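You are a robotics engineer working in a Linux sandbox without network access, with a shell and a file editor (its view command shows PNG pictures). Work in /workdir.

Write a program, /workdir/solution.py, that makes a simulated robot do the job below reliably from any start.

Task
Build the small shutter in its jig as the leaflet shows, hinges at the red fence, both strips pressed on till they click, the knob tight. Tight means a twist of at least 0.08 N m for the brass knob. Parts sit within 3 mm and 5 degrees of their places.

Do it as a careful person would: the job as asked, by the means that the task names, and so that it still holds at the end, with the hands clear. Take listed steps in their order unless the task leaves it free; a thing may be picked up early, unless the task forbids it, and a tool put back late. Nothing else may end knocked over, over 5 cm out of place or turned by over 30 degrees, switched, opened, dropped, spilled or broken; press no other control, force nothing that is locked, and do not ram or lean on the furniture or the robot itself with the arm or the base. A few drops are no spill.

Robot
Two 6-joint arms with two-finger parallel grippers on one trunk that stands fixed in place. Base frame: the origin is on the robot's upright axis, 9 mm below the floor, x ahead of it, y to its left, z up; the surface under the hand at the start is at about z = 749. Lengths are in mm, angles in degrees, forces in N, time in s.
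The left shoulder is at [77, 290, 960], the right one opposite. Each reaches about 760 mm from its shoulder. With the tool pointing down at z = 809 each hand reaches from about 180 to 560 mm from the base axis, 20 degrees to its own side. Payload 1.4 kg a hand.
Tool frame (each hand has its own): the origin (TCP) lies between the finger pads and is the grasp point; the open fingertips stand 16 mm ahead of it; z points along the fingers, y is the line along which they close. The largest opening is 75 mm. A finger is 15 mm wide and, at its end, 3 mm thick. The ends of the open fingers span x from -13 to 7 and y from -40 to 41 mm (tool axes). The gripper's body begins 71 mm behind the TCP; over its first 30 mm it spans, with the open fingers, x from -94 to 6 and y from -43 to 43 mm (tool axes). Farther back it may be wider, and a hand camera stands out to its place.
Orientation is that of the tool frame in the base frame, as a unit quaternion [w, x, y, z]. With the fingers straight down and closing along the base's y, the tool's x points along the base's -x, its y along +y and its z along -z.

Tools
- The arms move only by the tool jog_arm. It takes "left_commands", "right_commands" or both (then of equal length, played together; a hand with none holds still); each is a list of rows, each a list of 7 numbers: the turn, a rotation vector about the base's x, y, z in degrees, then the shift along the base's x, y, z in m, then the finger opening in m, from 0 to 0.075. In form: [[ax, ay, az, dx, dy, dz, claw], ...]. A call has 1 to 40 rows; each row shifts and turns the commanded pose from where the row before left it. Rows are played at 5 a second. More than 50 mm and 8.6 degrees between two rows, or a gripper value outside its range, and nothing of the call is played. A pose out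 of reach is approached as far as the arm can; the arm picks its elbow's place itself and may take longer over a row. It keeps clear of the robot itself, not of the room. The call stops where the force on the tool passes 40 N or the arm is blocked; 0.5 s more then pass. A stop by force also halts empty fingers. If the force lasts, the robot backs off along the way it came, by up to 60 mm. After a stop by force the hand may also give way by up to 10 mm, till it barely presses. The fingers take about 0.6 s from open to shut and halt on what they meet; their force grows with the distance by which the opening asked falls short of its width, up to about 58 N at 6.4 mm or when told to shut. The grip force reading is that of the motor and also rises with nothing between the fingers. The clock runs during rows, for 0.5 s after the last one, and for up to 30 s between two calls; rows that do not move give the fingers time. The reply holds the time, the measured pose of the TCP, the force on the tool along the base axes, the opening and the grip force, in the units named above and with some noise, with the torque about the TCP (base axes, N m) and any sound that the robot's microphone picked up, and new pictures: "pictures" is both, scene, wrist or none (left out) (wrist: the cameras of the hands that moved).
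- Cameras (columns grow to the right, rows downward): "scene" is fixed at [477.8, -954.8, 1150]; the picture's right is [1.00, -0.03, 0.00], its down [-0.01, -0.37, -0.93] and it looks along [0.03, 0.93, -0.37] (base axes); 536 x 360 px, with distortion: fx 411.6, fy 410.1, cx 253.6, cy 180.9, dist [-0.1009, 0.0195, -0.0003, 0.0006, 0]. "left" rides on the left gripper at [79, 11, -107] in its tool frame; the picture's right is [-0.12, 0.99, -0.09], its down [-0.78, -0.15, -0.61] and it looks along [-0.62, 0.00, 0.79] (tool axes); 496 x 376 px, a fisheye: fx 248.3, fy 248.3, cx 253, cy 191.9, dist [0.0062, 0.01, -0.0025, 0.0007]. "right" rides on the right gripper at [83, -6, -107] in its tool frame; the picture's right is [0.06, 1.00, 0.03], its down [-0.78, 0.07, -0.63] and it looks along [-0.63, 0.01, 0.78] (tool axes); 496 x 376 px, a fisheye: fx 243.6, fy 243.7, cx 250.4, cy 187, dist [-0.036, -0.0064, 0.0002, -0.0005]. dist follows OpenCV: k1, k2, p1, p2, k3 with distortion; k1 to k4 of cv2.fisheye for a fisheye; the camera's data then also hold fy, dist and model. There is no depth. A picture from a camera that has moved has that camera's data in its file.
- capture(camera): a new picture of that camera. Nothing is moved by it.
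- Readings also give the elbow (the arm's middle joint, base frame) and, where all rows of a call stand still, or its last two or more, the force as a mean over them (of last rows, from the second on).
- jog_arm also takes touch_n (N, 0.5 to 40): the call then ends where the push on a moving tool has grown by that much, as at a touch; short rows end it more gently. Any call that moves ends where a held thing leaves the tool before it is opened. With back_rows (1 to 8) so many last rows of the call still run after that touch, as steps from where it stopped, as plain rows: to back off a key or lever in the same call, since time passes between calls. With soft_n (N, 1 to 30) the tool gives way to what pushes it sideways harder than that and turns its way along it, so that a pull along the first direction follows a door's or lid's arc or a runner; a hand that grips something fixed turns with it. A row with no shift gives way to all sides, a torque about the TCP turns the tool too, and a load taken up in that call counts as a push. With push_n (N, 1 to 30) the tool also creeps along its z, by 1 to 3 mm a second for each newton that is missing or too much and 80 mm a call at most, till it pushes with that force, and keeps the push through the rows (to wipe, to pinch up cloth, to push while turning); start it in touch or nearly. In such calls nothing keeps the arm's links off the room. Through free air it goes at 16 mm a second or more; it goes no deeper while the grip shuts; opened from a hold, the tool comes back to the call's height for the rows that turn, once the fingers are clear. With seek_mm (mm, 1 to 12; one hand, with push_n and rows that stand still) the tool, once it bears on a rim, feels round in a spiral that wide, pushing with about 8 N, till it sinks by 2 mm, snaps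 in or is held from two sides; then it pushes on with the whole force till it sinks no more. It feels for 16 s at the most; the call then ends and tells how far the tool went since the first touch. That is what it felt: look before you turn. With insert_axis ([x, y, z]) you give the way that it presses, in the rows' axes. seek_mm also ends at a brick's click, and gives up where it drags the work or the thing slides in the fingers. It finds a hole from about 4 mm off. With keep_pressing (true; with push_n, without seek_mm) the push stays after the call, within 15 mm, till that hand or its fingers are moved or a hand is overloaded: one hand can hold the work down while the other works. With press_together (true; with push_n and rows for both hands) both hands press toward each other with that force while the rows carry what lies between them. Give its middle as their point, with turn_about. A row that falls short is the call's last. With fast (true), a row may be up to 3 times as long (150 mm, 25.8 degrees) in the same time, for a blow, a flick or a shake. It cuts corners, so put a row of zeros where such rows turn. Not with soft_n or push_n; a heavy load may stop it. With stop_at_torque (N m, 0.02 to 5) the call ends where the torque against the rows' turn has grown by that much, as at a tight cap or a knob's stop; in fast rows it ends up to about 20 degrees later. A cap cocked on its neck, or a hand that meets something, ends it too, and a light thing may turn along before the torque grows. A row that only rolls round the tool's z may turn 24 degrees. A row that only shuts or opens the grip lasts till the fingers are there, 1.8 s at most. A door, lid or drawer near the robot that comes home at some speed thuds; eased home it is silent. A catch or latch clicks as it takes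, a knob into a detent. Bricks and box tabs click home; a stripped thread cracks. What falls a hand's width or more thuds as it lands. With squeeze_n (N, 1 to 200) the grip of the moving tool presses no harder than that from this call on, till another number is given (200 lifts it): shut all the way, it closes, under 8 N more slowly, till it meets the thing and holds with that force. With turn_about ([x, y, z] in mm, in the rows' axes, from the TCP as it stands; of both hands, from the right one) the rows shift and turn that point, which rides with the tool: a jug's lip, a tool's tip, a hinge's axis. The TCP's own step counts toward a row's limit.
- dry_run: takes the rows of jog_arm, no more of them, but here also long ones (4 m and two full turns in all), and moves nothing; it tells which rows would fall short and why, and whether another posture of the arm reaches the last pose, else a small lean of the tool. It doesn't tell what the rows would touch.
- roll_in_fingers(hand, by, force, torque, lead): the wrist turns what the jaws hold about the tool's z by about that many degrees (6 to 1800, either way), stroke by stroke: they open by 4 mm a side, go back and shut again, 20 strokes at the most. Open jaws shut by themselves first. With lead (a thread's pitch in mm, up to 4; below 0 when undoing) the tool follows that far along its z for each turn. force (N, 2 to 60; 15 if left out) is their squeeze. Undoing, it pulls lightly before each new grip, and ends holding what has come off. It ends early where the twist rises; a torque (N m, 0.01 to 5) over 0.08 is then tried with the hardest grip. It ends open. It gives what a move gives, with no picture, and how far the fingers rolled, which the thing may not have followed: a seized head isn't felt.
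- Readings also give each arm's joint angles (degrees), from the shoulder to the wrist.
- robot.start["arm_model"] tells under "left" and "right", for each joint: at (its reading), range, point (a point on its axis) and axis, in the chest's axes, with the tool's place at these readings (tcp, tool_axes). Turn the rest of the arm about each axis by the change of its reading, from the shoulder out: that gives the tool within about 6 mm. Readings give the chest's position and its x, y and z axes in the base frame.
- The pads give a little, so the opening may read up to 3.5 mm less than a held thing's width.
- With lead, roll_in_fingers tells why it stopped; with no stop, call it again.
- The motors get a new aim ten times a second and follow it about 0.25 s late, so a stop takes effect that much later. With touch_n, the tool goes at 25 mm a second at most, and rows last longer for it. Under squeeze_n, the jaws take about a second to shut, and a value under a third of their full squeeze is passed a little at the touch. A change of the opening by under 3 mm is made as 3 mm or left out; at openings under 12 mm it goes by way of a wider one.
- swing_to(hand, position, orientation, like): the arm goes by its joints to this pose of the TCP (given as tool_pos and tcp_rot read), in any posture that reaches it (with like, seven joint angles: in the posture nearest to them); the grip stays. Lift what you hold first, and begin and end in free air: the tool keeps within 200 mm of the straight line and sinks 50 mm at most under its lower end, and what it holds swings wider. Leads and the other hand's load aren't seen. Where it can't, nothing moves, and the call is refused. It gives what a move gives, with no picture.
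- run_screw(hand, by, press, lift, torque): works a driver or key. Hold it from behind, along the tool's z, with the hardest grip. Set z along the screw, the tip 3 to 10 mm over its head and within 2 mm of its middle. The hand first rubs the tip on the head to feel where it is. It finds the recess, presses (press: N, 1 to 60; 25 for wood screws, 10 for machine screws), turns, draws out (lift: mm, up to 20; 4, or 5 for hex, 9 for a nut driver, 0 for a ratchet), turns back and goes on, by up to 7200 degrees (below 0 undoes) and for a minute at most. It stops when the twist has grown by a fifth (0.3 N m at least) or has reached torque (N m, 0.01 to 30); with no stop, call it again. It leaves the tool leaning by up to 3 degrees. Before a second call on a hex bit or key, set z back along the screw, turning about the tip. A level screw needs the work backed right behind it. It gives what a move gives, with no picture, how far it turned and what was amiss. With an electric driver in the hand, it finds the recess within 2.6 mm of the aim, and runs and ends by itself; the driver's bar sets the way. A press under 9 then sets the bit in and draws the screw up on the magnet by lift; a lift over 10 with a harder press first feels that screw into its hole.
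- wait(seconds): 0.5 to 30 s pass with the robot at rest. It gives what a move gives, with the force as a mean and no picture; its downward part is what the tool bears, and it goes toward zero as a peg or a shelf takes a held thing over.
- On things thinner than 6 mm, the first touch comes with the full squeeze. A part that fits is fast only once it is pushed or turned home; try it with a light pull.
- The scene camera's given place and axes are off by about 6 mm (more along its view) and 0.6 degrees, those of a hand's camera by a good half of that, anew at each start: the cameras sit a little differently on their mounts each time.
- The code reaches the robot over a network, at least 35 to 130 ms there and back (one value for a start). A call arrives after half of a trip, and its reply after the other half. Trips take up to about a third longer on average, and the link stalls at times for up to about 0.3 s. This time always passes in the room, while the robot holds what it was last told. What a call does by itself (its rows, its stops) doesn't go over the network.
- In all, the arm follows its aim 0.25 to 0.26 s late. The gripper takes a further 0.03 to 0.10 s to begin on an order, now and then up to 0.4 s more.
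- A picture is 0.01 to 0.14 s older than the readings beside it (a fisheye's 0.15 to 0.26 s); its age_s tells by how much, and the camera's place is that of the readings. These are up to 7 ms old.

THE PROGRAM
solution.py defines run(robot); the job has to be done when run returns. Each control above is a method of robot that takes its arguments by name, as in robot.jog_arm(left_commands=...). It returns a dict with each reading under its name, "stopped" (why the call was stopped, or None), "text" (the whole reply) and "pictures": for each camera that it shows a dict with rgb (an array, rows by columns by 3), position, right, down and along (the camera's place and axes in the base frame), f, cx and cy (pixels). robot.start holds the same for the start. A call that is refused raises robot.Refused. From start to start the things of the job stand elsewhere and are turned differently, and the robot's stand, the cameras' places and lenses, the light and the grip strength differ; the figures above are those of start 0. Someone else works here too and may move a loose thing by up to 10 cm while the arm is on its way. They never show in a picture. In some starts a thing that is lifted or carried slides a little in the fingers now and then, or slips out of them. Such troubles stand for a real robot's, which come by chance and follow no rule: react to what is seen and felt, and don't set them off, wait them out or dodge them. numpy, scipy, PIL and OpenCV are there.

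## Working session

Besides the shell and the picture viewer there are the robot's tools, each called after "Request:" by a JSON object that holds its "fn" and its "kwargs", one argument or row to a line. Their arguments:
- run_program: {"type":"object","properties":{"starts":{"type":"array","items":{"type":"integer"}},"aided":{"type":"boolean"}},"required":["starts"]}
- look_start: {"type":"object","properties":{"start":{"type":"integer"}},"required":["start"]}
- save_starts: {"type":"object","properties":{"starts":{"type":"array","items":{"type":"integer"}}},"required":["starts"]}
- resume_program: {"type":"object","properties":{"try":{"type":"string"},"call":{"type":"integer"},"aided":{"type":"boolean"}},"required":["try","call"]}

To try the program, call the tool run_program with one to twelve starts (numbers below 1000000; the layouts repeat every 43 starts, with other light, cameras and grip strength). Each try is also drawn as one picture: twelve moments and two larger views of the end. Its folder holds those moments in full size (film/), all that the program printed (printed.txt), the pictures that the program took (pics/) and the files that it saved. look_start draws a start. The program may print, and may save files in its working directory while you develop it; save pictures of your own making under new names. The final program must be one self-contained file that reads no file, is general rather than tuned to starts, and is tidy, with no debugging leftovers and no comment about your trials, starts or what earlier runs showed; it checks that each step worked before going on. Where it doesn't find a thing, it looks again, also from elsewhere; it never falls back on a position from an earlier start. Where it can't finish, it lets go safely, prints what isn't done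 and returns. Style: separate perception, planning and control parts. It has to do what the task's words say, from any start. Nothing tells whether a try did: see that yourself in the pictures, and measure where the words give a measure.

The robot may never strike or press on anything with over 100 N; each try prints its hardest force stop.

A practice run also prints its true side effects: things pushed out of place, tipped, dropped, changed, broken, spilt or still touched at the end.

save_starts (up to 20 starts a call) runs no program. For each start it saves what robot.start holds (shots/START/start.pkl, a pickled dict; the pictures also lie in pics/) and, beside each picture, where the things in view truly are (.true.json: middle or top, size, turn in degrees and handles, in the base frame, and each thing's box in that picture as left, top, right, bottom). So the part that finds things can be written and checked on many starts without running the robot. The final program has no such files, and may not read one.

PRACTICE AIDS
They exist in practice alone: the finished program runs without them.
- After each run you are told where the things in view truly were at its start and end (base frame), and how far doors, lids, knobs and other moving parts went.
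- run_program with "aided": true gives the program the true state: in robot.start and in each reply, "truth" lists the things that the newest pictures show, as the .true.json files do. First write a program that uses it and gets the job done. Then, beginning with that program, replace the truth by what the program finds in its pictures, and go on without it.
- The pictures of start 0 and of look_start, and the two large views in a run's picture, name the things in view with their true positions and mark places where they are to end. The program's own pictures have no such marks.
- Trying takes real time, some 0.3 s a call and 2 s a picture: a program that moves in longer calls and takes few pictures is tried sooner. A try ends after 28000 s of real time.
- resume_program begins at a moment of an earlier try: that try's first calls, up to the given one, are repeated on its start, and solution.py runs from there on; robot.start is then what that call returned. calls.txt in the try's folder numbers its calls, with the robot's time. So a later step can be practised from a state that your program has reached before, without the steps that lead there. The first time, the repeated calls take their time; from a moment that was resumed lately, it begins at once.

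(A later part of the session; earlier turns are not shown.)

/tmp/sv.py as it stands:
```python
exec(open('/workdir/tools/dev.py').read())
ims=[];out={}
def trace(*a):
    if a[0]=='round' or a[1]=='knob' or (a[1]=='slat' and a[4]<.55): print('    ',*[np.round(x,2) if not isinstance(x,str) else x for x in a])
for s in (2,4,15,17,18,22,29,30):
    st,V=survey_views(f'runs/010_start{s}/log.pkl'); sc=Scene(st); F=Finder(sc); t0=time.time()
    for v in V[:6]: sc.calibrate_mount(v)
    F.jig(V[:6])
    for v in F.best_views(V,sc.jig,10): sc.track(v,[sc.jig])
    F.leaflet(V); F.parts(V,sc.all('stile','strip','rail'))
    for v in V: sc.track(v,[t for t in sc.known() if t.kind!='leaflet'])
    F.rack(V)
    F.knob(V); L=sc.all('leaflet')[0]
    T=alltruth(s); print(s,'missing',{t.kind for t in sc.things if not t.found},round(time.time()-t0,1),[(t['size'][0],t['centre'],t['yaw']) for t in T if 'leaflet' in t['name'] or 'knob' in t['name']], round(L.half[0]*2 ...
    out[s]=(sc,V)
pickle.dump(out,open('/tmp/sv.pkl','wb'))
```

```bash
cd /workdir && cat src/h_handling.py src/i_job.py; cat tools/build.py tools/devhooks.py
```

```text
LYING, PUSHED = [1.0, 1.0, 0.15, 0.1, 0.05, 0.4], [7, 7, 0.15, 0.1, 0.05, 3]
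STEADY, SLIPPED = [0.15, 0.03, 0.15, 0.1, 0.15, 0.03], [4, 0.03, 3, 0.3, 4, 0.03]
SEATED, ASKEW = [0.4, 0.3, 0.2, 0.3, 0.1, 0.1], [3, 3, 5, 5, 3, 2]


def level_frame(pose):
    """A frame at a pose whose z points up and whose x lies under the pose's own."""
    return shift(*pose[:3, 3]) @ turn('z', np.degrees(np.arctan2(pose[1, 0], pose[0, 0])))


def end_offsets(thing, pose):
    """How far the two lower ends of a part are from where they would be at a pose, along that pose's axes."""
    ends = np.array([[-1, 0, -1], [1, 0, -1]]) * thing.half * [thing.kind != 'knob', 1, 1]
    return apply(inv(pose) @ thing.pose, ends) - ends


def clicked(arm):
    return 'snap' in arm.heard or 'click' in arm.heard


class Watch:
    """Looks at the thing being handled."""

    def __init__(self, scene, arms, survey):
        self.scene, self.arms, self.survey, self.places = scene, arms, survey, []

    def post(self, hand, thing, poses, postures=()):
        """Brings a hand to a new place from where it sees a thing at the poses, past the other arm in the postures."""
        spine = np.outer([-1, -0.9, -0.5, 0, 0.5, 0.9, 1], [thing.half[0] + 8, 0, 0])
        points = np.vstack([apply(pose, spine) for pose in poses])
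        route = self.survey.lookouts[hand].route(points, unlike=self.places, others=postures)
        if route:
            self.arms[hand].travel(route, OPEN)
            self.places.append(self.scene.cameras[hand].pose[:3, 3])
        return [hand] if route else []

    def views(self, hands, but):
        """New views, tied to the jig and to what sits in it."""
        scene, views = self.scene, [self.arms[hand].look() for hand in hands]
        fixed = [thing for thing in scene.known() if thing.parent is scene.jig and thing.kind not in FITTINGS]
        for view in views:
            matches = scene.track(view, [scene.jig] + [thing for thing in fixed if thing is not but])
            trace('fixed', view.hand, ' '.join('%d/%d' % (m.seen, m.total) for m in matches.values()))
        return views

    def decide(self, views, thing, beliefs):
        """Fits saved beliefs about a thing to the views; keeps the first unless a later one is clearly better."""
        scene, best = self.scene, None
        for belief in beliefs:
            scene.restore(belief)
            was = thing.local
            match = sum((scene.track(view, [thing])[thing] for view in views), Match())
            trace('sight', thing.kind, match.counts.round(), to_twist(inv(was) @ thing.local))
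            if not best or match.score > best[0].score + 3 + 0.06 * match.total:
                best = match, scene.save()
        scene.restore(best[1])
        return best[0]

    def sight(self, thing, hands):
        """Looks whether a thing is where it is believed to be, or near it."""
        views, beliefs = self.views(hands, thing), []
        for spread in (STEADY, SLIPPED) if thing.held else (LYING, PUSHED):
            self.scene.loosen(thing, spread, thing.parent.pose if thing.held else level_frame(thing.pose))
            beliefs.append(self.scene.save())
        return self.decide(views, thing, beliefs)

    def sits(self, thing, seat, hands):
        """Looks whether a part that was let go has come to sit in its seat."""
        scene, views = self.scene, self.views(hands, thing)
        scene.loosen(thing, ASKEW)
        stuck = scene.save()
        scene.put(thing, scene.jig, seat.resting, SEATED)
        match = self.decide(views, thing, [scene.save(), stuck])
        trace('sits', seat.name, match.counts.round(), end_offsets(thing, scene.jig.pose @ seat.resting).ravel().round(1))
        return match.share > 0.45 and np.abs(end_offsets(thing, scene.jig.pose @ seat.resting)).max() < 2.5


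class Handling:
    """Takes, carries and puts things, with a look before and after each move."""

    def __init__(self, scene, arms, survey):
        self.scene, self.arms, self.survey, self.watch = scene, arms, survey, Watch(scene, arms, survey)

    def hover(self, hand, poses, opening=None):
        """Travels to the first of the tool poses that the arm can take freely, or else to the last."""
        arm, space = self.arms[hand], Space(self.scene, hand)
        for pose in poses:
            joints = arm.tool.joints_for(pose)
            if joint_room(joints) > 1 and space.room(joints, opening, 8) >= 8:
                break
        arm.travel(space.route(arm.reaching(pose), opening), opening)

    def confirm(self, thing, hand):
        match = self.watch.sight(thing, [hand])
        if match.share < 0.5 and match.total > 8:
            raise Lost(thing)

    def feel(self, thing, hold):
        """Checks by the opening of the fingers that they have the thing."""
        gap = self.scene.tools[hold.hand].gap
        if not max(hold.width - 4.5 - 9 * (thing.kind == 'knob'), 1.5) < gap < hold.width + 2.5:
            trace('!gap', gap, hold.width)
            raise Lost(thing)

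    def take(self, thing, hold):
        arm, leaning = self.arms[hold.hand], inv(thing.pose) @ hold.pose

        def tool(back=0.0):
            return thing.pose @ shift(*hold.way * back) @ leaning @ hold.grasp

        def short():
            return (inv(thing.pose) @ (arm.tool.pose - tool()))[:3, 3] @ hold.way

        self.survey.park(OTHER[hold.hand])
        self.hover(hold.hand, map(tool, (90, 60, hold.rise)), OPEN)
        self.confirm(thing, hold.hand)
        arm.settle(tool(hold.depth + 14), 2.5, 4, hold.opening)
        self.confirm(thing, hold.hand)
        arm.settle(tool(hold.depth + 9), 1.5)
        arm.glide(tool())
        trace('down', short(), to_twist(inv(tool()) @ arm.tool.pose))
        if 0.7 + 0.15 * hold.depth < abs(short()) < 9:
            arm.settle(tool(), 2.5, 0.7 + 0.15 * hold.depth)
        if short() > 0.6 * hold.depth:
            trace('!short', short())
            raise Lost(thing)
        arm.grip(0)
        trace('gripped', arm.tool.gap, hold.width, to_twist(inv(tool()) @ arm.tool.pose))
        self.feel(thing, hold)
        rise = thing.pose[:3, :3] @ hold.way * hold.rise
        self.clasp(thing, hold, tool())
        arm.glide(shift(*rise) @ arm.tool.pose, stride=8)
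        self.feel(thing, hold)

    def clasp(self, thing, hold, aimed):
        """Takes in that the fingers have shut on a thing, which centres it and turns it parallel to the pads."""
        scene, tool = self.scene, self.scene.tools[hold.hand]
        lean = norm(to_twist(inv(hold.tool(thing.pose)) @ aimed)[3:])
        scene.attach(thing, tool)
        thing.local = from_twist(to_twist(inv(tool.pose) @ aimed) * [1, 0, 1, 0, 1, 0]) @ inv(hold.grasp)
        scene.loosen(thing, [0.5, 0.4, 0.5 + lean / 8, 0.3, 0.7, 0.3], tool.pose)
        scene.loosen(thing, [0, 0, 0, 0.8 + lean / 4, 0, 0])

    def let_go(self, thing, hold, clear=14):
        arm = self.arms[hold.hand]
        arm.grip(hold.opening)
        arm.glide(shift(*thing.pose[:3, :3] @ hold.way * (hold.depth + clear)) @ arm.tool.pose, stride=8)

    def pass_on(self, thing, giving, taking):
        giver, taker = self.arms[giving.hand], self.arms[taking.hand]
        self.survey.park(taking.hand)
        self.hover(giving.hand, [giving.tool(giving.pose)])
        giver.settle(giving.tool(giving.pose), 5, 5)
        self.hover(taking.hand, [taking.tool(thing.pose, Meeting.APPROACH)], taking.opening)
        self.feel(thing, giving)
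        self.watch.sight(thing, [taking.hand, giving.hand])
        taker.settle(taking.tool(thing.pose, 30), 3)
        taker.glide(taking.tool(thing.pose), stride=5)
        taker.grip(0)
        trace('taken', taker.tool.gap, to_twist(inv(taking.tool(thing.pose)) @ taker.tool.pose))
        if abs(taker.tool.gap + 1 - taking.width) > 2.5:
            self.let_go(thing, taking, 30)
            raise Trouble('the %s was not passed on' % thing.kind)
        self.clasp(thing, taking, taking.tool(thing.pose))
        self.let_go(thing, giving, 30)
        self.scene.loosen(thing, [2, 0, 2, 0, 1.5, 0], taker.tool.pose)
        self.survey.park(giving.hand)
        self.feel(thing, taking)

    def set_down(self, thing, hold):
        scene, arm = self.scene, self.arms[hold.hand]
        self.survey.park(OTHER[hold.hand])
        self.hover(hold.hand, [hold.tool(hold.pose, back) for back in (50, hold.rise)])
        self.feel(thing, hold)
        self.watch.sight(thing, [hold.hand])
        self.feel(thing, hold)
        arm.settle(shift(z=14) @ hold.pose @ inv(thing.local), 2.5)
        arm.glide(shift(z=-2) @ hold.pose @ inv(thing.local))
        trace('set down', to_twist(inv(hold.pose) @ thing.pose))
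        scene.put(thing, scene.table, inv(scene.table.pose) @ hold.pose, np.zeros(6))
        scene.loosen(thing, [3, 3, 0.3, 0.1, 0.1, 1.5], level_frame(thing.pose))
        self.let_go(thing, hold)

    def drag(self, thing, plan):
        """Draws a part nearer with the fingertips on top of it."""
        arm = self.arms[plan.hand]
        self.survey.park(OTHER[plan.hand])
        self.hover(plan.hand, [shift(z=rise) @ thing.pose @ plan.touch for rise in (80, 50, 30)], 0)
        self.confirm(thing, plan.hand)
        arm.settle(shift(z=18) @ thing.pose @ plan.touch, 3)
        self.confirm(thing, plan.hand)
        touch, force = thing.pose @ plan.touch, np.array([0, 0, -4.0])
        arm.glide(touch)
        arm.glide(touch, force=force)
        arm.glide(shift(*plan.pull) @ touch, stride=6, force=force + 2 * unit(plan.pull))
        pulled = (arm.tool.pose - touch)[:3, 3]
        trace('!dragged', plan.pull, pulled, arm.reply[plan.hand + '_contact_force'])
        thing.local = shift(*pulled[:2]) @ thing.local
        self.scene.loosen(thing, PUSHED, level_frame(thing.pose))
        arm.rise(30)

    def line_up(self, thing, hold, seat, step, eyes):
        """Brings a held part to a pose against its seat."""
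        for _ in range(4):
            self.arms[hold.hand].settle(seat.pose @ step @ inv(thing.local), 1.2)
            self.feel(thing, hold)
            self.watch.sight(thing, eyes)
            error = norm(end_offsets(thing, seat.pose @ step) * [1, 1, 0.2]).max()
            trace('lined', error, end_offsets(thing, seat.pose @ step).ravel(), self.scene.spread(thing, self.scene.jig))
            if error < 1.5:
                return
        if error > 3.5:
            raise Trouble('the %s could not be lined up' % seat.name)

    def insert(self, thing, hold, seat):
        scene, arm, alike = self.scene, self.arms[hold.hand], symmetries(thing.kind)
        lean, turned = divmod(hold.which, len(alike))
        way = seat.way_in(seat.leans[lean])
        scene.relabel(thing, inv(alike[turned]))
        hold.way, arm.heard = np.array([0, 0, 1]), ''
        self.survey.park(OTHER[hold.hand])
        self.hover(hold.hand, [seat.pose @ way[0] @ shift(z=back) @ inv(thing.local) for back in (25, 12, 0)])
        self.feel(thing, hold)
        lowest = arm.reaching(seat.pose @ way[-1] @ inv(thing.local))
        eyes = self.watch.post(OTHER[hold.hand], thing, [thing.pose, seat.pose], [lowest]) + [hold.hand]
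        self.watch.sight(thing, eyes)
        self.line_up(thing, hold, seat, way[0], eyes)
        arm.glide(*[seat.pose @ step @ inv(thing.local) for step in way[1:]])
        for past in (2, 5):
            trace('inserted', end_offsets(thing, seat.pose @ way[-1]).ravel())
            if end_offsets(thing, seat.pose @ way[-1])[:, 2].max() > 2:
                arm.shake(arm.reaching(seat.pose @ shift(z=-past) @ way[-1] @ inv(thing.local)))
        self.watch.sight(thing, eyes)
        offsets = end_offsets(thing, seat.pose @ way[-1])
        trace('in', seat.name, hold.hand, seat.leans[lean], offsets.ravel().round(1))
        if offsets[:, 2].max() > 4.5:
            arm.glide(seat.pose @ way[0] @ inv(thing.local), stride=5)
            scene.loosen(thing, np.multiply(SLIPPED, 0.5), arm.tool.pose)
            raise Trouble("the %s didn't go in" % seat.name)
        scene.attach(thing, scene.table)
        self.let_go(thing, hold)
        self.hover(hold.hand, [shift(z=rise) @ arm.tool.pose for rise in (70, 45, 20, 0)], OPEN)
        if not self.watch.sits(thing, seat, eyes):
            raise Lost(thing)
        scene.attach(thing, scene.jig)
        scene.constrain(thing, scene.jig, seat.resting, SEATED)
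        seat.thing, seat.fast = thing, 'strip' in seat.kind and clicked(arm)

    def press(self, seat, opening=15):
        """Presses on the middle of a strip, harder and harder, till it clicks."""
        plan = plan_press(self.scene, seat, opening)
        if not plan:
            raise Trouble("the %s can't be reached to press it" % seat.name)
        arm, touch = self.arms[plan[0]], plan[1]
        self.survey.park(OTHER[arm.hand])
        self.hover(arm.hand, [seat.pose @ shift(z=rise) @ touch for rise in (60, 40, 30)], OPEN)
        self.watch.views([arm.hand], None)
        arm.settle(seat.pose @ shift(z=18) @ touch, 2, opening=opening)
        arm.glide(seat.pose @ touch)
        arm.heard = ''
        for force in (14, 22, 30, 38):
            arm.push(np.array([0, 0, -force]))
            seat.fast = clicked(arm)
            if seat.fast:
                break
        trace('!pressed', seat.name, force, seat.fast)
        arm.rise(30)
        if not seat.fast:
            raise Trouble("the %s didn't click" % seat.name)

    def tighten(self, seat, opening=46, squeeze=20, twist=0.13):
        """Screws the knob down stroke by stroke, till it bears the twist beyond the friction of the bare wrist."""
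        hand, stroke = plan_stroke(self.scene, seat, opening)
        if len(stroke) < 6:
            raise Trouble("the knob can't be reached to turn it")
        arm, legs = self.arms[hand], np.array_split(np.array(stroke[1:]), 5)
        self.survey.park(OTHER[hand])
        self.hover(hand, [seat.pose @ shift(z=rise) @ stroke[0] for rise in (60, 40, 25)], OPEN)
        self.watch.views([hand], seat.thing)
        arm.settle(seat.pose @ shift(z=20) @ stroke[0], 3, opening=opening)
        arm.settle(seat.pose @ stroke[0], 2, 2)
        friction, felt = np.mean([arm.twist(seat.pose @ leg) for leg in legs]), []
        for _ in range(400 // len(stroke)):
            arm.travel([arm.reaching(seat.pose @ grasp) for grasp in stroke[::-1]])
            arm.settle(seat.pose @ stroke[0], 2, 2)
            if abs(arm.grip(0, squeeze) - 2 * seat.thing.half[0]) > 10:
                raise Lost(seat.thing)
            for leg in legs:
                felt.append(arm.twist(seat.pose @ leg) - friction)
                seat.fast = len(felt) > 3 and np.mean(felt[-4:]) > twist and min(felt[-4:]) > twist / 2
                if seat.fast:
                    break
            arm.grip(opening)
            if seat.fast:
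                break
        trace('!tightened', hand, len(stroke), friction, len(felt), np.round(felt[-8:], 2), np.std(felt[:-5]))
        arm.rise(25)
        self.hover(hand, [shift(z=rise) @ arm.tool.pose for rise in (40, 20, 0)], OPEN)
        if not (self.watch.sits(seat.thing, seat, [hand]) and seat.fast):
            seat.fast = False
            raise Trouble("the knob didn't come tight")

    def back_off(self):
        """Lifts each hand that is close to something."""
        for hand, arm in self.arms.items():
            if Space(self.scene, hand).room(arm.tool.joints, enough=12) < 12:
                arm.rise(40)


class Job:
    """Works through the leaflet. After any trouble it goes on from what is then known about the bench."""
    MOVES_PER_PART = 16

    def __init__(self, robot):
        self.robot, self.scene = robot, Scene(robot.start)
        self.arms = {hand: Arm(robot, self.scene, hand) for hand in HANDS}
        self.survey = Survey(self.scene, self.arms, robot.start)
        self.handling = Handling(self.scene, self.arms, self.survey)
        self.steps = leaflet_steps(self.scene)
        self.seats = [seat for step in self.steps for seat in step]
        self.misses = self.misses_at_grasp = 0

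    def build(self):
        self.survey.find_kit()
        for step in self.steps:
            self.misses = 0
            for _ in range(self.MOVES_PER_PART * len(step)):
                if all(seat.done for seat in step):
                    break
                self.attempt(self.advance, step)
            else:
                raise Trouble('too many tries at one step')

    def attempt(self, action, *arguments):
        try:
            action(*arguments)
        except (Trouble, self.robot.Refused) as trouble:
            trace('!trouble', trouble)
            self.misses += 1
            for thing in self.scene.known():
                if thing is getattr(trouble, 'thing', None) or thing.held and thing.parent.gap < 1.5:
                    self.forget(thing)
            for arm in self.arms.values():
                if arm.opening == 0 and all(thing.parent is not arm.tool for thing in self.scene.things):
                    arm.grip(arm.tool.gap + 14)
            self.handling.back_off()

    def forget(self, thing):
        self.scene.attach(thing, self.scene.table)
        thing.found = False
        for seat in self.seats:
            if seat.thing is thing:
                seat.thing, seat.fast = None, False

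    def advance(self, step):
        """Does the next thing that a step needs."""
        for seat in step:
            if seat.thing and not seat.done:
                return self.handling.tighten(seat) if seat.kind == 'knob' else self.handling.press(seat)
        seated = [seat.thing for seat in self.seats]
        pairs = [(thing, seat) for seat in step if not seat.thing
                 for thing in self.scene.all(seat.kind) if thing not in seated]
        knob = self.scene.all('knob')[0], self.seats[-1]
        missing = [thing for thing, _ in pairs + [knob] if not thing.found]
        if missing:
            return self.survey.search(missing[0])
        held = [pair for pair in pairs + [knob] if pair[0].held]
        if knob not in pairs and held in ([], [knob]):
            transfer = Transfer(self.scene, *knob)
            move = (held or not transfer.direct()) and transfer.by_stopover()
            if move:
                return self.make(move)
        regrasp = held and self.misses - self.misses_at_grasp == 3
        moves = [Transfer(self.scene, *pair, self.misses).best(regrasp) for pair in held or pairs]
        trace('moves', [round(m.cost, 1) if m else None for m in moves])
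        if any(moves):
            return self.make(min(filter(None, moves), key=lambda move: move.cost))
        if held:
            raise Trouble('nowhere to put the %s' % held[0][0].kind)
        drags = [plan_drag(self.scene, thing) for thing in {thing for thing, _ in pairs}]
        if not any(drags):
            raise Trouble('the %s is out of reach' % pairs[0][0].kind)
        drag = min(filter(None, drags), key=lambda plan: plan.cost)
        return self.handling.drag(drag.thing, drag)

    def make(self, move):
        trace('move', move.thing.kind, move.cost, move.thing.held, move.take.hand, move.put.hand, bool(move.passing), move.seated)
        if move.passing or not move.thing.held:
            self.misses_at_grasp, self.handling.watch.places = self.misses, []
        if not move.thing.held:
            self.handling.take(move.thing, move.take)
        elif move.passing:
            self.handling.pass_on(move.thing, *move.passing)
        elif move.seated:
            self.handling.insert(move.thing, move.put, move.seat)
        else:
            self.handling.set_down(move.thing, move.put)

    def finish(self):
        for hand in HANDS:
            self.attempt(self.survey.park, hand)
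        undone = [seat.name for seat in self.seats if not seat.done]
        print('Not done: %s.' % ', '.join(undone) if undone else 'The shutter is built.')


def run(robot):
    job = Job(robot)
    try:
        job.build()
    except (Trouble, robot.Refused) as trouble:
        print('Giving up: %s.' % trouble)
    job.finish()
"""build.py [exp.py|final]"""
import sys,glob,ast,re
src=''.join(open(f).read() for f in sorted(glob.glob('/workdir/src/[a-x]_*.py')))
arg=sys.argv[1] if len(sys.argv)>1 else None
if arg=='final':
    lines=src.split('\n'); drop=set()
    for n in ast.walk(ast.parse(src)):
        if isinstance(n,ast.Expr) and isinstance(n.value,ast.Call) and getattr(n.value.func,'id','')=='trace': drop|=set(range(n.lineno-1,n.end_lineno))
    src='\n'.join(l for k,l in enumerate(lines) if k not in drop)
    assert 'trace' not in src
else:
    if arg: src+='\n\n'+open(arg).read()
    src+=open('/workdir/tools/devhooks.py').read()
compile(src,'solution.py','exec')
open('/workdir/solution.py','w').write(src); print(len(src.split('\n')),'lines')


# ---- dev only
import pickle as _pk, time as _time, traceback as _tb
np.set_printoptions(precision=2, suppress=True, linewidth=200)
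_LOG = SimpleNamespace(lines=[], calls=[], shots=[], snaps={}, scene=None, t=0)
def _fmt(x):
    if isinstance(x, (float, np.floating)): return '%.2f' % x
    return str(x)
def trace(*a):
    s = '%d|%.0f ' % (len(_LOG.calls), _LOG.t) + ' '.join(map(_fmt, a))
    _LOG.lines.append(s)
    if str(a[0]).startswith('!!') or a[0] == '!crash': print(s)
def snap(sc):
    ix = {id(n): k for k, n in enumerate(sc.nodes)}
    nodes = []
    for n in sc.nodes:
        d = {k: v for k, v in vars(n).items() if k not in ('scene', 'parent', 'shape', 'cache', 'block', 'seat')}
        d['parent'] = ix.get(id(n.parent)); nodes.append(d)
    return dict(bench=sc.bench, scale=sc.scale, doubt=sc.doubt.astype(np.float32), nodes=nodes, leaflet=sc.all('leaflet')[0].shape.half[0], grey=dict(sc.grey))
class _Rec:
    def __init__(s, robot): s._r = robot; s.start = robot.start; s.Refused = robot.Refused
    def __getattr__(s, name):
        def call(**kw):
            if _LOG.calls and (_LOG.calls[-1][0] == 'capture' or name == 'capture'): _LOG.snaps[len(_LOG.calls)] = snap(_LOG.scene)
            r = getattr(s._r, name)(**kw)
            _LOG.t = r.get('time_s', _LOG.t)
            _LOG.calls.append((name, kw, {k: v for k, v in r.items() if k != 'pictures'}))
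            odd = {k: v for k, v in r.items() if not k.startswith(('left_', 'right_', 'chest', 'time_s', 'text', 'pictures', 'truth')) and v and 'allow a turn' not in k}
            if odd: trace('!reply', name, odd)
            if name == 'capture' and _LOG.scene is not None:
                _LOG.shots.append((len(_LOG.calls), kw['camera'], _LOG.snaps.get(len(_LOG.calls) - 1) or snap(_LOG.scene)))
            return r
        return call
_scene_init = Scene.__init__
def _init(self, start):
    _scene_init(self, start); _LOG.scene = self; _LOG.start = start
Scene.__init__ = _init
_run = run
def run(robot):
    t0 = _time.process_time()
    try:
        _run(_Rec(robot))
    except Exception:
        trace('!crash', ' '.join(_tb.format_exc().strip().split('\n')[-1:])[:200]); open('crash.txt','w').write(_tb.format_exc())
    finally:
        print('calls', len(_LOG.calls), 'pics', len(_LOG.shots), 'cpu %.0f' % (_time.process_time() - t0))
        open('trace.txt', 'w').write('\n'.join(_LOG.lines) + '\n')
        _pk.dump(dict(start=_LOG.start, calls=_LOG.calls, shots=_LOG.shots, snaps=_LOG.snaps, end=snap(_LOG.scene)), open('log.pkl', 'wb'))

def revive(robot, name, call=None):
    d = _pk.load(open('/workdir/runs/%s/log.pkl' % name, 'rb')); sc = Scene(d['start'])
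    d = d['end'] if call is None else d['snaps'][call] if 'snaps' in d else [x for x in d['shots'] if x[0] > call][0][2]
    sc.scale = d['scale']; sc.doubt = d['doubt'].astype(float); sc.grey = d['grey']
    for n, f in zip(sc.nodes, d['nodes']):
        vars(n).update(f); n.parent = None if f['parent'] is None else sc.nodes[f['parent']]
    sc.all('leaflet')[0].shape = leaflet_shape(d['leaflet'])
    sc.bench = d.get('bench')
    if sc.bench is None: sc.mark_bench()
    arms = {hand: Arm(robot, sc, hand) for hand in HANDS}
    arms['left'].take(robot.start)
    for a in arms.values(): a.aim = a.tool.joints; a.opening = 0 if any(t.parent is a.tool for t in sc.things) else a.tool.gap
    keep, sc.calibrate_mount = sc.calibrate_mount, lambda v: None
    robot.start = dict(robot.start, pictures=_pk.load(open('/workdir/runs/%s/log.pkl' % name, 'rb'))['start']['pictures'])
    survey = Survey(sc, arms, robot.start); survey.views = []; sc.calibrate_mount = keep
    return sc, arms, survey
```

```bash
cd /workdir && cat exp/peg.py; cat tools/sm.py; cat tools/ed.py; ls runs | tail -30; for r in runs/026_* runs/028_*; do echo $r; grep -h "inserted\| in " $r/trace.txt | grep -v "slat" | grep " in " | cut -c1-120; done
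```

```text
def run(robot):
    scene, arms, survey = revive(robot, RUN, CALL); H = Handling(scene, arms, survey)
    thing = [t for t in scene.things if t.held][0]; hand = thing.parent.hand; arm = arms[hand]
    seat = [s for s in sum(leaflet_steps(scene), []) if s.kind == thing.kind][0]
    hold = SimpleNamespace(hand=hand, width=2 * thing.half[1]); eyes = [OTHER[hand], hand]
    way = seat.way_in(LEAN); at = lambda z, o=(0, 0): seat.pose @ shift(*o, z - 7) @ way[0]
    for r, a in TRIES:
        o = r * turn('z', a)[:2, 0]
        scene.loosen(thing, np.multiply(SLIPPED, 0.3), arm.tool.pose)
        H.line_up(thing, hold, seat, shift(*o) @ way[0], eyes)
        mid = lambda: end_offsets(thing, at(0)).mean(0).round(1)
        m = [mid()]
        arm.glide(at(-1, o) @ inv(thing.local)); m.append(mid())
        arm.feel_in(at(-0.5, o) @ inv(thing.local)); m.append(mid())
        arm.glide(at(-DOWN) @ inv(thing.local)); m.append(mid())
        H.watch.sight(thing, eyes); m.append(mid())
        print(r, a, *m[1:3], m[4])
        arm.glide(at(7) @ inv(thing.local), stride=5)
RUN, CALL, LEAN, FORCE, DOWN = '028_start11', 454, 0, 2.2, 8
TRIES = [(0, 0)] + [(1.5, a) for a in (0, 90, 180, 270)] + [(3, a) for a in (45, 135, 225, 315)]
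"""sm.py RUNPREFIX: events of runs"""
import sys,glob,re
for d in sorted(glob.glob(f'/workdir/runs/{sys.argv[1]}*'),key=lambda d:(d.split('_start')[0],int(d.split('start')[1]))):
    try: L=open(d+'/trace.txt').read().split('\n')
    except OSError: print(d,'NO TRACE'); continue
    out=[];last=None
    for l in L:
        m=re.match(r'(\d+)\|\d+ !(.*)',l)
        if not m: continue
        t=m[2].replace('trouble the ','').replace("isn't where it should be",'LOST').replace('reply jog_arm ','')
        if re.match(r'survey 1\d set',t): continue
        if 'left the tool' in t: t='SLIP'
        t=re.sub(r"\{'(\w+) hand out of reach.*?: \"?'?row \d+ \(row \d+: (.*?);.*",r'\1: \2',t)
        t=re.sub(r'pressed (\w+)-hole strip',r'p\1',t)
        t=t[:110]
        if t==last: out[-1]+='*'
        else: out.append(f'{m[1]} {t}')
        last=t
    if len(out)>16: out=out[:11]+['...']+out[-4:]
    P=open(d+'/printed.txt').read().strip().split('\n')
    print('==',d.split('/')[-1],'|',' '.join(p[:45] for p in P[-3:]));print('   ','; '.join(out))
import glob
def sub(f,a,b,n=1):
    p=glob.glob(f'/workdir/src/{f}_*.py')[0]; s=open(p).read(); assert s.count(a)>=1,('missing',a[:60]); assert n!=1 or s.count(a)==1,('multi',a[:60]); open(p,'w').write(s.replace(a,b))
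def span(f,a,z,b):
    p=glob.glob(f'/workdir/src/{f}_*.py')[0]; s=open(p).read(); assert s.count(a)==1,('count',s.count(a),a); i=s.index(a); j=s.index(z,i+len(a)) if z else len(s); open(p,'w').write(s[:i]+b+s[j:])
017_start16
018_start16
019_start16
020_start16
021_start16
021_start40
022_start16
023_start16
024_start16
025_start16
026_start0
026_start1
026_start2
026_start3
026_start4
026_start5
026_start6
026_start7
027_start16
028_start10
028_start11
028_start12
028_start13
028_start14
028_start15
028_start8
028_start9
029_start16
030_start11
031_start11
runs/026_start0
67|141 in hinged stile right 0.00 [ 0.4 -0.4 -0.4  0.4 -0.6  0.3]
126|278 in studded stile right 0.00 [ 0.2 -0.1  1.6  0.2  0.2  1.6]
151|326 in left cross rail left 0 [-0.9  1.   0.7 -0.9  0.9  0.1]
176|377 in right cross rail left 0 [-0.7  0.3  0.8 -0.7 -0.4  0.7]
runs/026_start1
71|146 in studded stile right 0.00 [-0.3  0.2 -0.3 -0.3 -0.  -0.7]
107|218 in hinged stile right 9.00 [-0.2  1.   1.1 -0.2  0.7 -0.2]
133|272 in left cross rail left 0 [-0.5  0.1  0.3 -0.5 -0.  -0.2]
163|333 in right cross rail left 0 [ 1.8 -2.7 22.6  1.8 -2.3 20.1]
177|354 in right cross rail left 0 [-0.3 -0.5  1.2 -0.3 -0.9  1.4]
runs/026_start2
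85|196 in studded stile left 0.00 [ 0.5  0.7 -0.5  0.5  0.8  0.3]
125|280 in hinged stile left 0.00 [ 0.2  0.3 -1.   0.2  0.9 -0.3]
154|339 in left cross rail left 0 [ 0.5 -0.7 18.4 -0.3 -1.2  0.9]
167|364 in left cross rail left 0 [-0.4  0.7  0.9 -0.5 -0.3  1. ]
195|424 in right cross rail left 0 [-0.5  0.5 -0.1 -0.5  0.2 -0.7]
runs/026_start3
67|152 in studded stile left 0.00 [ 1.3  1.8  8.1  1.3  2.5 10. ]
81|175 in studded stile left 0.00 [-0.1 -1.6 -0.8 -0.1 -0.8 -0.6]
129|281 in hinged stile right 3.00 [-0.3  0.1 -0.6 -0.3 -0.1 -0.1]
154|332 in left cross rail left 0 [ 0.   0.   2.2  0.  -0.2  2.1]
182|390 in right cross rail left 0 [ 0.4 -0.8  0.1  0.4 -0.8  0.4]
runs/026_start4
50|94 in hinged stile right 0.00 [ 0.5 -0.4  1.   0.5  0.1  1.6]
79|151 in studded stile right -6.00 [-0.4 -0.4  2.  -0.4 -0.1  0.3]
104|202 in left cross rail left 0 [ 0.3 -0.1 -0.6  0.3 -0.   0.1]
158|329 in right cross rail right 0 [-0.6 -0.2  0.3 -0.6 -0.3  0. ]
runs/026_start5
56|113 in hinged stile left 0.00 [ 0.2  0.  -0.2  0.2  0.  -0.1]
100|209 in studded stile right 0.00 [ 0.6 -0.1  0.4  0.6  0.   0.9]
128|266 in left cross rail left 0 [-0.1  0.   0.6 -0.1 -0.8  0.6]
171|353 in right cross rail left 0 [-0.1 -0.  -0.7 -0.1 -0.  -0.6]
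runs/026_start6
63|129 in hinged stile right 0.00 [ 0.2  1.  -0.9  0.2  0.8  0.1]
93|194 !reply jog_arm {'stopped': 'stopped in row 4 (left hand): the held thing left the tool; the commanded pose is now
93|194 stopped left stopped in row 4 (left hand): the held thing left the tool; the commanded pose is now the measured o
130|269 in studded stile left -3.00 [-0.4  0.1  0.1 -0.4 -0.6  0.9]
163|339 in left cross rail left 0 [-0.2  0.  -0.1 -0.2 -0.3  0.3]
203|419 in right cross rail left 0 [ 0.2 -0.1  0.   0.2 -0.6  0.1]
runs/026_start7
74|139 in hinged stile right 3.00 [0.3 0.7 1.2 0.3 0.  0.6]
99|184 in studded stile right 0.00 [ 1.  -0.1  0.1  1.   0.1 -0. ]
123|232 in left cross rail left 0 [ 0.4 -0.3  1.5  0.4 -0.1  1.6]
168|334 in right cross rail right 0 [-0.5 -0.5  0.7 -0.5 -1.   1.3]
runs/028_start10
82|182 in studded stile right 0.00 [ 0.2  0.5  0.7  0.2 -0.1  0.6]
127|271 in hinged stile right 3.00 [0.6 0.4 0.3 0.6 0.2 0.6]
158|331 in left cross rail left 0 [-1.1  0.3  1.2 -1.1 -0.2  1.4]
207|441 in right cross rail left 0 [-0.3 -0.5 -0.  -0.3 -0.8  0.5]
481|962 in three-hole strip right 0.00 [-0.1  0.8  0.8 -0.1 -0.9  1.4]
512|1020 in two-hole strip right 0.00 [ 0.1 -0.4  0.4  0.1 -0.   1. ]
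547|1086 in knob right 0 [ 0.6 -0.6  4.   0.6 -0.6  4. ]
runs/028_start11
68|146 in studded stile left 0.00 [ 0.7 -0.3 -0.2  0.7  0.  -0.4]
113|239 in hinged stile left 3.00 [ 0.4  0.1 -0.2  0.4 -0.2  0.8]
130|277 !reply jog_arm {'stopped': 'stopped in row 7 (left hand): the held thing left the tool; the commanded pose is no
130|277 stopped left stopped in row 7 (left hand): the held thing left the tool; the commanded pose is now the measured 
162|337 in left cross rail left 0 [ 1.  -0.8  1.4  1.  -0.5  1.5]
191|398 in right cross rail left 0 [-0.4 -0.1  1.8 -0.4 -0.3  1.6]
459|960 in three-hole strip right 0.00 [-1.5  6.1 21.5 -1.7  4.5 10.8]
476|991 in three-hole strip right 2.50 [-0.6  4.5 26.4 -1.5  2.2  3.7]
491|1018 in three-hole strip right 2.50 [-0.8  4.2 27.1 -1.7  1.6  3.8]
524|1086 in three-hole strip right 0.00 [-3.2  2.6 19.3 -3.3  1.7 11.4]
544|1120 in three-hole strip right 0.00 [-2.4  4.6 18.7 -2.5  2.2 11.8]
559|1146 in three-hole strip right 0.00 [-3.1  6.3 20.4 -3.2  5.4 10.8]
595|1219 in three-hole strip right 0.00 [ 0.   0.5  1.2  0.  -0.3  2.2]
639|1313 in two-hole strip right 5.00 [-1.7 -0.5  2.4 -1.7  1.1 -1.5]
  File "solution.py", line 2407, in run
  File "solution.py", line 2361, in run
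  File "solution.py", line 2282, in build
  File "solution.py", line 2288, in attempt
  File "solution.py", line 2318, in advance
  File "solution.py", line 1950, in search
runs/028_start12
91|207 in studded stile left 0.00 [ 0.5 -0.2 -0.5  0.5  0.3  0. ]
runs/028_start13
runs/028_start14
123|274 in studded stile left -3.00 [ 0.4 -0.2  0.2  0.4 -0.6  2.6]
173|388 in hinged stile left 0.00 [ 0.2  0.5 -0.2  0.2  0.2  0.7]
  File "solution.py", line 2407, in run
  File "solution.py", line 2361, in run
  File "solution.py", line 2282, in build
  File "solution.py", line 2288, in attempt
  File "solution.py", line 2318, in advance
  File "solution.py", line 1950, in search
runs/028_start15
65|146 in hinged stile right 0.00 [0.3 0.  1.8 0.3 0.8 1.1]
117|273 in studded stile right 0.00 [ 1.  -0.3  0.2  1.  -0.4  0.6]
159|370 in left cross rail left 0 [ 5.8 -1.  22.5  5.8 -2.  22.2]
173|394 in left cross rail left 0 [-0.1 -0.6  0.5 -0.1 -0.4  0.5]
runs/028_start8
  File "solution.py", line 2407, in run
  File "solution.py", line 2361, in run
  File "solution.py", line 2282, in build
  File "solution.py", line 2288, in attempt
  File "solution.py", line 2318, in advance
  File "solution.py", line 1950, in search
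runs/028_start9
49|101 in hinged stile right 0.00 [-0.4  0.4  0.8 -0.4  0.1  0.1]
75|148 in studded stile right 0.00 [ 0.8 -0.2 -0.6  0.8 -0.5  0.7]
100|198 in left cross rail left 0 [-0.5  1.1  0.6 -0.5  0.7  0.4]
129|260 in right cross rail right 0 [ 0.5 -0.   0.7  0.5  0.1  0.7]
  File "solution.py", line 2407, in run
  File "solution.py", line 2361, in run
  File "solution.py", line 2282, in build
  File "solution.py", line 2288, in attempt
  File "solution.py", line 2318, in advance
  File "solution.py", line 1950, in search
```

```bash
cd /workdir && cat tools/dev.py tools/sv.py tools/cover.py tools/pl.py tools/crop.py; ls data
```

```text
import os; os.environ["OPENBLAS_NUM_THREADS"]="1"
import sys,glob,pickle,time,os
sys.path.insert(0,'/workdir/tools')
for _f in sorted(glob.glob('/workdir/src/[a-x]_*.py')): exec(compile(open(_f).read(),_f,'exec'))
from mont import mont
np.set_printoptions(precision=2,suppress=True,linewidth=170)
def survey_views(path):
    log=pickle.load(open(path,'rb')); st=log[0][1]; V=[]
    def mk(h,r,p): return View(h,p,{k:read_joints(k,r) for k in HANDS},{k:r[k+'_finger_gap'] for k in HANDS})
    V=[mk(h,st,st['pictures'][h]) for h in HANDS]
    for e in log[1:]:
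        if e[0]=='go': r=e[4]
        if e[0]=='shot': V.append(mk(e[1],r,e[4]['pictures'][e[1]]))
    return st,V
def overlay(sc,v,things=None,k=2,text=''):
    sv=sc.save(); e=sc.outline(v,things or sc.known()); sc.restore(sv)
    im=cv2.resize(v.picture['rgb'][...,::-1],None,fx=k,fy=k,interpolation=cv2.INTER_CUBIC)
    cv2.drawContours(im,cv2.findContours(cv2.resize(v.clear,None,fx=k,fy=k),cv2.RETR_LIST,cv2.CHAIN_APPROX_SIMPLE)[0],-1,(255,0,255),1)
    if len(e.pixels):
        o,s=v.steps_across(e,e.pixels); ok=((np.abs(o)<1.1)&(s>0)).any(1)
        for p,g in zip(e.pixels,ok): cv2.circle(im,tuple(np.round(((p+.5)*k-.5)*4).astype(int)),5,(255,0,0) if g else (0,0,255),-1,cv2.LINE_AA,2)
    cv2.putText(im,text,(4,16),0,.55,(0,255,255),2)
    return im
def yaw(T): return np.degrees(np.arctan2(T[1,0],T[0,0]))
def rectify(sc,v,T,xr,yr,k=4,grid=10):
    a,b=np.meshgrid(np.arange(xr[0],xr[1],1/k),np.arange(yr[1],yr[0],-1/k)); cam=sc.enter(v)
    im=resample(np.ascontiguousarray(v.picture['rgb'][...,::-1]),sc.lenses[v.hand].project(apply(inv(cam)@T,np.dstack([a,b,0*a])*sc.scale)),cv2.INTER_CUBIC)
    for x in range(-1000,1000,grid):
        for y in range(-1000,1000,grid):
            i,j=int(round((yr[1]-y)*k)),int(round((x-xr[0])*k))
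            if 0<=i<im.shape[0] and 0<=j<im.shape[1]:
                big=x%(5*grid)==0 and y%(5*grid)==0; cv2.circle(im,(j,i),2 if big else 1,(0,0,255) if big else (255,0,0),-1)
                if big: cv2.putText(im,f'{x},{y}',(j+3,i-3),0,.4,(0,255,255))
    return im

def trace(*a): pass
def alltruth(s):
    log=pickle.load(open(f'/workdir/runs/010_start{s}/log.pkl','rb')); T={}
    for e in log:
        for t in e[-1].get('truth',[]): T[(t['name'],tuple(t['centre']))]=t
    return list(T.values())
import json
def unsnap(sc,d):
    sc.scale=d['scale']; sc.doubt=d['doubt'].astype(float); sc.grey=d['grey']; sc.bench=d.get('bench')
    for n,f in zip(sc.nodes,d['nodes']):
        vars(n).update(f); n.parent=None if f['parent'] is None else sc.nodes[f['parent']]
    sc.all('leaflet')[0].shape=leaflet_shape(d['leaflet']); return sc
class Run:
    def __init__(s,name):
        s.dir=sorted(glob.glob(f'/workdir/runs/*{name}'))[-1]; vars(s).update(pickle.load(open(s.dir+'/log.pkl','rb')))
    def scene(s,call=None):
        return unsnap(Scene(s.start), s.end if call is None else [x for x in s.shots if x[0]>=call][0][2])
    def after(s,call):
        return unsnap(Scene(s.start), s.snaps.get(call,s.end))
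    def view(s,call):
        call,h,_=[x for x in s.shots if x[0]>=call][0]
        r=[c[2] for c in s.calls[:call] if 'time_s' in c[2]]; r=r[-1] if r else s.start
        f=sorted(glob.glob(f'{s.dir}/pics/*.png'),key=lambda f:int(os.path.basename(f).split('_')[0]))[-len(s.shots):][[x[0] for x in s.shots].index(call)]; assert h in f; p=json.load(open(f[:-3]+'json')); p['rgb']=cv2.imread(f)[...,::-1].copy()
        v=View(h,p,{k:read_joints(k,r) for k in HANDS},{k:r[k+'_finger_gap'] for k in HANDS}); v.call=call; return v
    def views(s,a=0,b=1e9):
        V=[View(h,s.start['pictures'][h],{k:read_joints(k,s.start) for k in HANDS},dict.fromkeys(HANDS,75.)) for h in HANDS] if a==0 else []
        for v in V: v.call=0
        return V+[s.view(x[0]) for x in s.shots if a<=x[0]<=b]
"""sv.py runs...: replays the survey on recorded views and checks it against the truth"""
exec(open('/workdir/tools/dev.py').read())
if os.environ.get('T'):
    def trace(*a): print(*['%.2f'%x if isinstance(x,float) else x for x in a])
def replay(name):
    R=Run(name); last=max(int(l.split('|')[0]) for l in open(R.dir+'/trace.txt') if '!survey' in l); V=R.views(1,last); sc=Scene(R.start)
    class S(Survey):
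        def look_from(s,hand,route):
            if V: s.views.append(V.pop(0)); sc.enter(s.views[-1])
            return True
        def cover(s,points,wanted,most):
            for _ in range(most): s.look_from(0,0)
    s=S(sc,None,R.start); s.find_kit(); return R,sc,s,last
def check(R,sc,s,last):
    T={}
    for c in R.calls[:last]:
        for t in c[2].get('truth',[]): T[(t['name'],tuple(t['centre'][:2]))]=t
    A=[];B=[];bad=[];size=0;K=[]
    for t in sc.known():
        c=[x for x in T.values() if x['name'].endswith(t.kind) and t.kind not in FITTINGS]
        if not c: continue
        mid=apply(t.body()[1],(t.shape.low+t.shape.high)/2); x=min(c,key=lambda x:norm(x['centre']-mid)); K.append(t.kind); A.append(mid); B.append(x['centre'])
        if 'stile' in t.kind:
            size=x['size'][0]/310
            if abs((yaw(t.pose)-x['yaw']+180)%360-180)>20: bad.append('FLIP '+t.kind)
    A=np.array(A);B=np.array(B); r=Rotation.align_vectors(B-B.mean(0),A-A.mean(0))[0]; e=norm(r.apply(A-A.mean(0))-B+B.mean(0))
    M={}; bad+=[(k,a.round()) for k,a,x in zip(K,A,e) if x>max(6,.6*e.max())]
    for v in s.views:
        sv=sc.save()
        for t,m in sc.track(v,[t for t in sc.known() if t.kind not in FITTINGS[1:]]).items(): M[t.kind]=M.get(t.kind,Match())+m
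        sc.restore(sv)
    return 'err %.1f/%.1f dz %.1f scale %+.3f+-%.3f'%(e.mean(),e.max(),(A-B).mean(0)[2],sc.scale-size,sc.doubt[0,0]**.5),' '.join('%s %d'%(k[:3],100*m.share) for k,m in M.items()),bad,[t.kind for t in sc.things if not t.found]
if __name__=='__main__':
  for name in sys.argv[1:]:
    t0=time.process_time(); R,sc,s,last=replay(name); t1=time.process_time()-t0
    print(name[4:],len(s.views),'%.0fs'%t1,*check(R,sc,s,last),flush=True)
    pickle.dump(dict(start=R.start,scene=sc),open(f'/workdir/data/scene_{int(name.split("start")[1])%43}.pkl','wb'))
exec(open('/workdir/tools/dev.py').read())
def desc(h):
    z=h.grasp[:3,2]; x=h.grasp[:3,0]; tip=apply(h.grasp,[0,0,16])
    return '%s%+d/%+d'%(h.hand[0],round(np.degrees(np.arcsin(-x@h.way))),round(tip[0]*np.sign(x[0])))
def layout(s):
    sc=pickle.load(open(f'/workdir/data/scene_{s}.pkl','rb'))['scene']
    for h in HANDS: sc.tools[h].joints=posture(h,-40,270,970)
    return sc
for s in sys.argv[1:]:
    sc=layout(int(s)); t0=time.time(); o=[]
    for seat in sum(leaflet_steps(sc),[]):
        txt=''
        for it in range(5):
            c=[t for t in sc.all(seat.kind) if t.parent is not sc.jig]
            if seat.kind=='slat': c=sorted(c,key=lambda t:t.pose[1,3])[:1]
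            ms=list(filter(None,[Transfer(sc,t,seat).best() for t in c]))
            if not ms:
                ds=list(filter(None,[plan_drag(sc,t) for t in c])); t=c[0]
                if ds and seat.kind not in('knob','slat'):
                    d=min(ds,key=lambda d:d.cost); d.thing.local=shift(*d.pull)@d.thing.local; txt+='D%d '%norm(d.pull); continue
                txt+='NONE'; break
            m=min(ms,key=lambda x:x.cost); t=m.thing; txt+=(desc(m.take)+':%d'%m.cost if m.cost>5 and not m.passing else m.take.hand[0])+('~' if m.passing else '')+('' if m.seated else '>')
            if m.seated: break
            sc.put(t,sc.table,inv(sc.table.pose)@m.put.pose,np.zeros(6))
        sc.put(t,sc.jig,seat.local,np.zeros(6)); o.append(txt)
    print(s,', '.join(o[:2]),'|',', '.join(o[2:4]),'|',''.join(o[4:12]),'|',', '.join(o[12:14]),'|',o[14],'%.0fs'%(time.time()-t0),flush=True)
"""pl.py run[:a:b] ...: top-down colour plan with known things"""
exec(open('/workdir/tools/dev.py').read())
ims=[]
for arg in sys.argv[1:]:
    name,*ab=arg.split(':'); R=Run(name)
    last=int(ab[1]) if ab else max(int(l.split('|')[0]) for l in open(R.dir+'/trace.txt') if '!survey' in l)
    V=R.views(int(ab[0]) if ab else 0,last); sc=R.after(last); reach=int(ab[4]) if len(ab)>4 else 620
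    mid=[float(x) for x in ab[2:4]] if len(ab)>2 else apply(sc.jig.pose,[0,80,0])
    P=[Plan(sc,V,mid,reach,10,lambda v:np.log(v.picture['rgb'][...,c].astype(np.float32)+12)) for c in (2,1,0)]
    im=np.exp(np.dstack([p.coolness for p in P])); im=np.uint8((im/np.percentile(im,98)*255).clip(0,255))
    cv2.drawContours(im,cv2.findContours(np.uint8(Finder(sc).unexplained(P[0].points)),cv2.RETR_LIST,cv2.CHAIN_APPROX_SIMPLE)[0],-1,(255,0,255),1)
    if len(ab)<3: im=im[:,100:400]
    ims.append(np.ascontiguousarray(im.transpose(1,0,2)[::-1,::-1]))
mont(ims,'/workdir/view/o.png',int(os.environ.get('C',2)),float(os.environ.get('K',1.5)))
"""crop.py run:x:y:z:radius[:a:b] ... : crops round a base point from the 6 best views"""
exec(open('/workdir/tools/dev.py').read())
ims=[]; N=int(os.environ.get('N',6))
for arg in sys.argv[1:]:
    name,*a=arg.split(':'); R=Run(name); p=np.array(a[:3],float); r=float(a[3])
    last=int(a[5]) if len(a)>4 else max(int(l.split('|')[0]) for l in open(R.dir+'/trace.txt') if '!survey' in l)
    V=R.views(int(a[4]) if len(a)>4 else 0,last); sc=R.after(last); C=[]
    for v in V:
        l=apply(inv(sc.enter(v)),p); px=sc.lenses[v.hand].project(l)
        if resample(v.clear,px[None,None],cv2.INTER_NEAREST)[0,0]: C.append((norm(l),px,v))
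    C=sorted(C,key=lambda c:c[0])[:N]
    for d,px,v in C:
        k=110/(r/d*245); im=cv2.warpAffine(np.ascontiguousarray(v.picture['rgb'][...,::-1]),np.array([[k,0,110-k*px[0]],[0,k,110-k*px[1]]]),(220,220),flags=cv2.INTER_CUBIC)
        cv2.putText(im,'%d %s %d'%(v.call,v.hand[0],d),(3,14),0,.45,(255,0,255)); ims.append(im)
    ims+=[np.zeros((220,220,3),np.uint8)]*(N-len(C))
mont(ims,'/workdir/view/o.png',N,1)
poses_026_start0.pkl
poses_026_start1.pkl
poses_026_start2.pkl
poses_026_start3.pkl
poses_026_start4.pkl
poses_026_start5.pkl
poses_026_start6.pkl
poses_026_start7.pkl
poses_028_start10.pkl
poses_028_start11.pkl
poses_028_start12.pkl
poses_028_start15.pkl
poses_028_start9.pkl
scene_0.pkl
scene_1.pkl
scene_14.pkl
scene_16.pkl
scene_2.pkl
scene_3.pkl
scene_4.pkl
scene_5.pkl
scene_6.pkl
scene_7.pkl
scene_8.pkl
```

```bash
cd /workdir && cat runs/031_start11/printed.txt; grep -n "" runs/028_start10/trace.txt | sed -n '/^[0-9]*:53[0-9]|/,/^[0-9]*:56[0-9]|/p' | cut -c1-170 | head -60
```

```text
0 0 [0.2 0.  2.1] [ 1.  -2.2 -9.9] [-0.2 -0.4 -8.2]
1.5 0 [ 1.9  0.5 -0.2] [ 0.7 -1.9 -8. ] [-0.3  0.1 -8.9]
1.5 90 [-0.4  3.2  1.9] [ 1.9 -0.7 -8.2] [ -0.2   0.5 -10.5]
1.5 180 [-1.3  1.3  0.1] [ 1.2 -1.4 -9.6] [ -0.1  -1.2 -10.5]
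1.5 270 [-0.6  0.8  3.6] [  0.4  -1.9 -10.6] [-0.9  0.8 -8.4]
3 45 [1.4 2.6 0.7] [ 1.8 -0.6 -7.6] [ 0.8 -0.3 -9.2]
3 135 [-3.9  1.6  0.5] [  0.4  -1.2 -10.3] [  0.3  -0.9 -10.7]
3 225 [-2.7 -1.7  0.9] [ 0.7 -1.3 -8.6] [ 0.2 -0.2 -8.4]
3 315 [ 2.5 -2.1  0.2] [ 1.1 -2.3 -7.2] [ 0.2  0.8 -5. ]
calls 103 pics 40 cpu 4
755:530|1054 fixed right 41/57 0/0 2/6 0/0 0/0 76/90 0/0 26/32 0/0 0/0 0/0 0/0 0/0 0/0 0/0
756:530|1054 sight knob [ 0.  0. 20. 16.] [ 0.2   0.02  0.01  0.    0.   -0.  ]
757:530|1054 sight knob [ 0.  0. 20. 16.] [ 0.36 -0.04  0.02  0.    0.   -0.  ]
758:531|1056 settle right 70.00 [1.64 0.69 1.11] 0.06
759:532|1059 settle right 70.00 [0.86 0.01 0.69] 0.14
760:533|1062 down 0.62 [-1.24 -0.16 -0.62  0.18  0.12 -0.05]
761:534|1063 gripped 26.10 27.43 [-0.58  0.32 -0.33  0.05  0.02  0.07]
762:535|1065 moves [np.float64(0.3), np.float64(0.3)]
763:535|1065 move knob 0.28 True right right False True
764:539|1075 fixed left 156/176 7/9 3/6 35/45 42/44 105/146 0/0 42/46 0/11 7/13 13/16 15/16 0/0 1/2 0/0
765:539|1075 fixed right 81/130 20/30 23/24 13/14 86/93 58/64 28/37 49/50 26/34 9/21 6/9 11/12 32/36 25/29 24/36
766:539|1075 sight knob [ 0.  0. 13.  1.] [ 0.  0.  0. -0.  0.  0.]
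767:539|1075 sight knob [ 0.  0. 13.  6.] [-0.92  0.39  0.55  0.2   0.36  0.  ]
768:540|1078 settle right 89.00 [ 0.88 -0.71 -0.97] -0.08
769:542|1078 fixed left 156/175 7/9 2/6 35/45 44/49 102/138 0/0 40/45 0/6 6/9 10/12 15/16 0/0 0/1 0/0
770:542|1078 fixed right 94/110 18/26 17/24 3/4 83/94 46/61 31/37 42/43 9/32 13/16 9/10 9/11 27/35 31/36 28/35
771:542|1078 sight knob [ 0.  0. 12.  8.] [-0.09 -0.04  0.01 -0.06 -0.06  0.01]
772:542|1078 sight knob [ 0.  0. 12.  0.] [0. 0. 0. 0. 0. 0.]
773:542|1078 lined 0.38 [ 0.06  0.35 -0.71  0.06  0.35 -0.71] [2.01 1.16 2.54 2.08 3.29 1.64]
774:543|1081 inserted [0.15 0.18 4.31 0.15 0.18 4.31]
775:544|1083 inserted [-0.21 -0.47  4.04 -0.21 -0.47  4.04]
776:547|1086 fixed left 161/176 7/9 2/7 31/45 44/47 102/138 0/0 39/43 0/4 5/7 8/10 15/16 0/0 0/0 0/0
777:547|1086 fixed right 98/107 19/24 16/19 1/2 68/72 37/56 32/37 34/36 19/32 6/17 7/8 11/12 29/35 32/36 29/35
778:547|1086 sight knob [ 0.  0. 12.  7.] [-0.02 -0.12 -0.21 -0.06 -0.06  0.  ]
779:547|1086 sight knob [ 0.  0. 12.  8.] [-10.08   5.88   4.91   0.65   1.09  -0.12]
780:547|1086 in knob right 0 [ 0.6 -0.6  4.   0.6 -0.6  4. ]
781:552|1091 fixed left 161/176 12/16 2/7 34/45 61/63 106/143 0/0 38/42 0/11 8/16 14/16 15/16 0/0 4/5 0/0
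782:552|1091 fixed right 58/116 19/29 0/0 52/54 108/112 65/77 16/18 24/39 17/21 12/19 16/28 21/29 32/37 16/18 30/37
783:552|1091 sight knob [ 0.  0. 48. 41.] [ 0.08  0.08  0.05  0.01  0.   -0.  ]
784:552|1091 sight knob [ 0.  0. 48. 43.] [ 0.08  0.61 -1.35  1.04  1.48 -0.03]
785:552|1091 sits knob [ 0.  0. 48. 41.] [0.1 0.1 0.  0.1 0.1 0. ]
786:555|1100 fixed left 46/103 20/27 0/0 41/44 54/57 77/90 27/38 35/36 19/35 4/29 6/20 11/23 24/37 20/27 25/37
787:556|1103 settle left 74.00 [-0.12  1.61  0.35] 0.35
788:557|1106 settle left 76.00 [ 0.55 -0.03  0.22] -0.03
789:565|1129 settle left 76.00 [ 0.3   0.43 -0.95] 0.10
```

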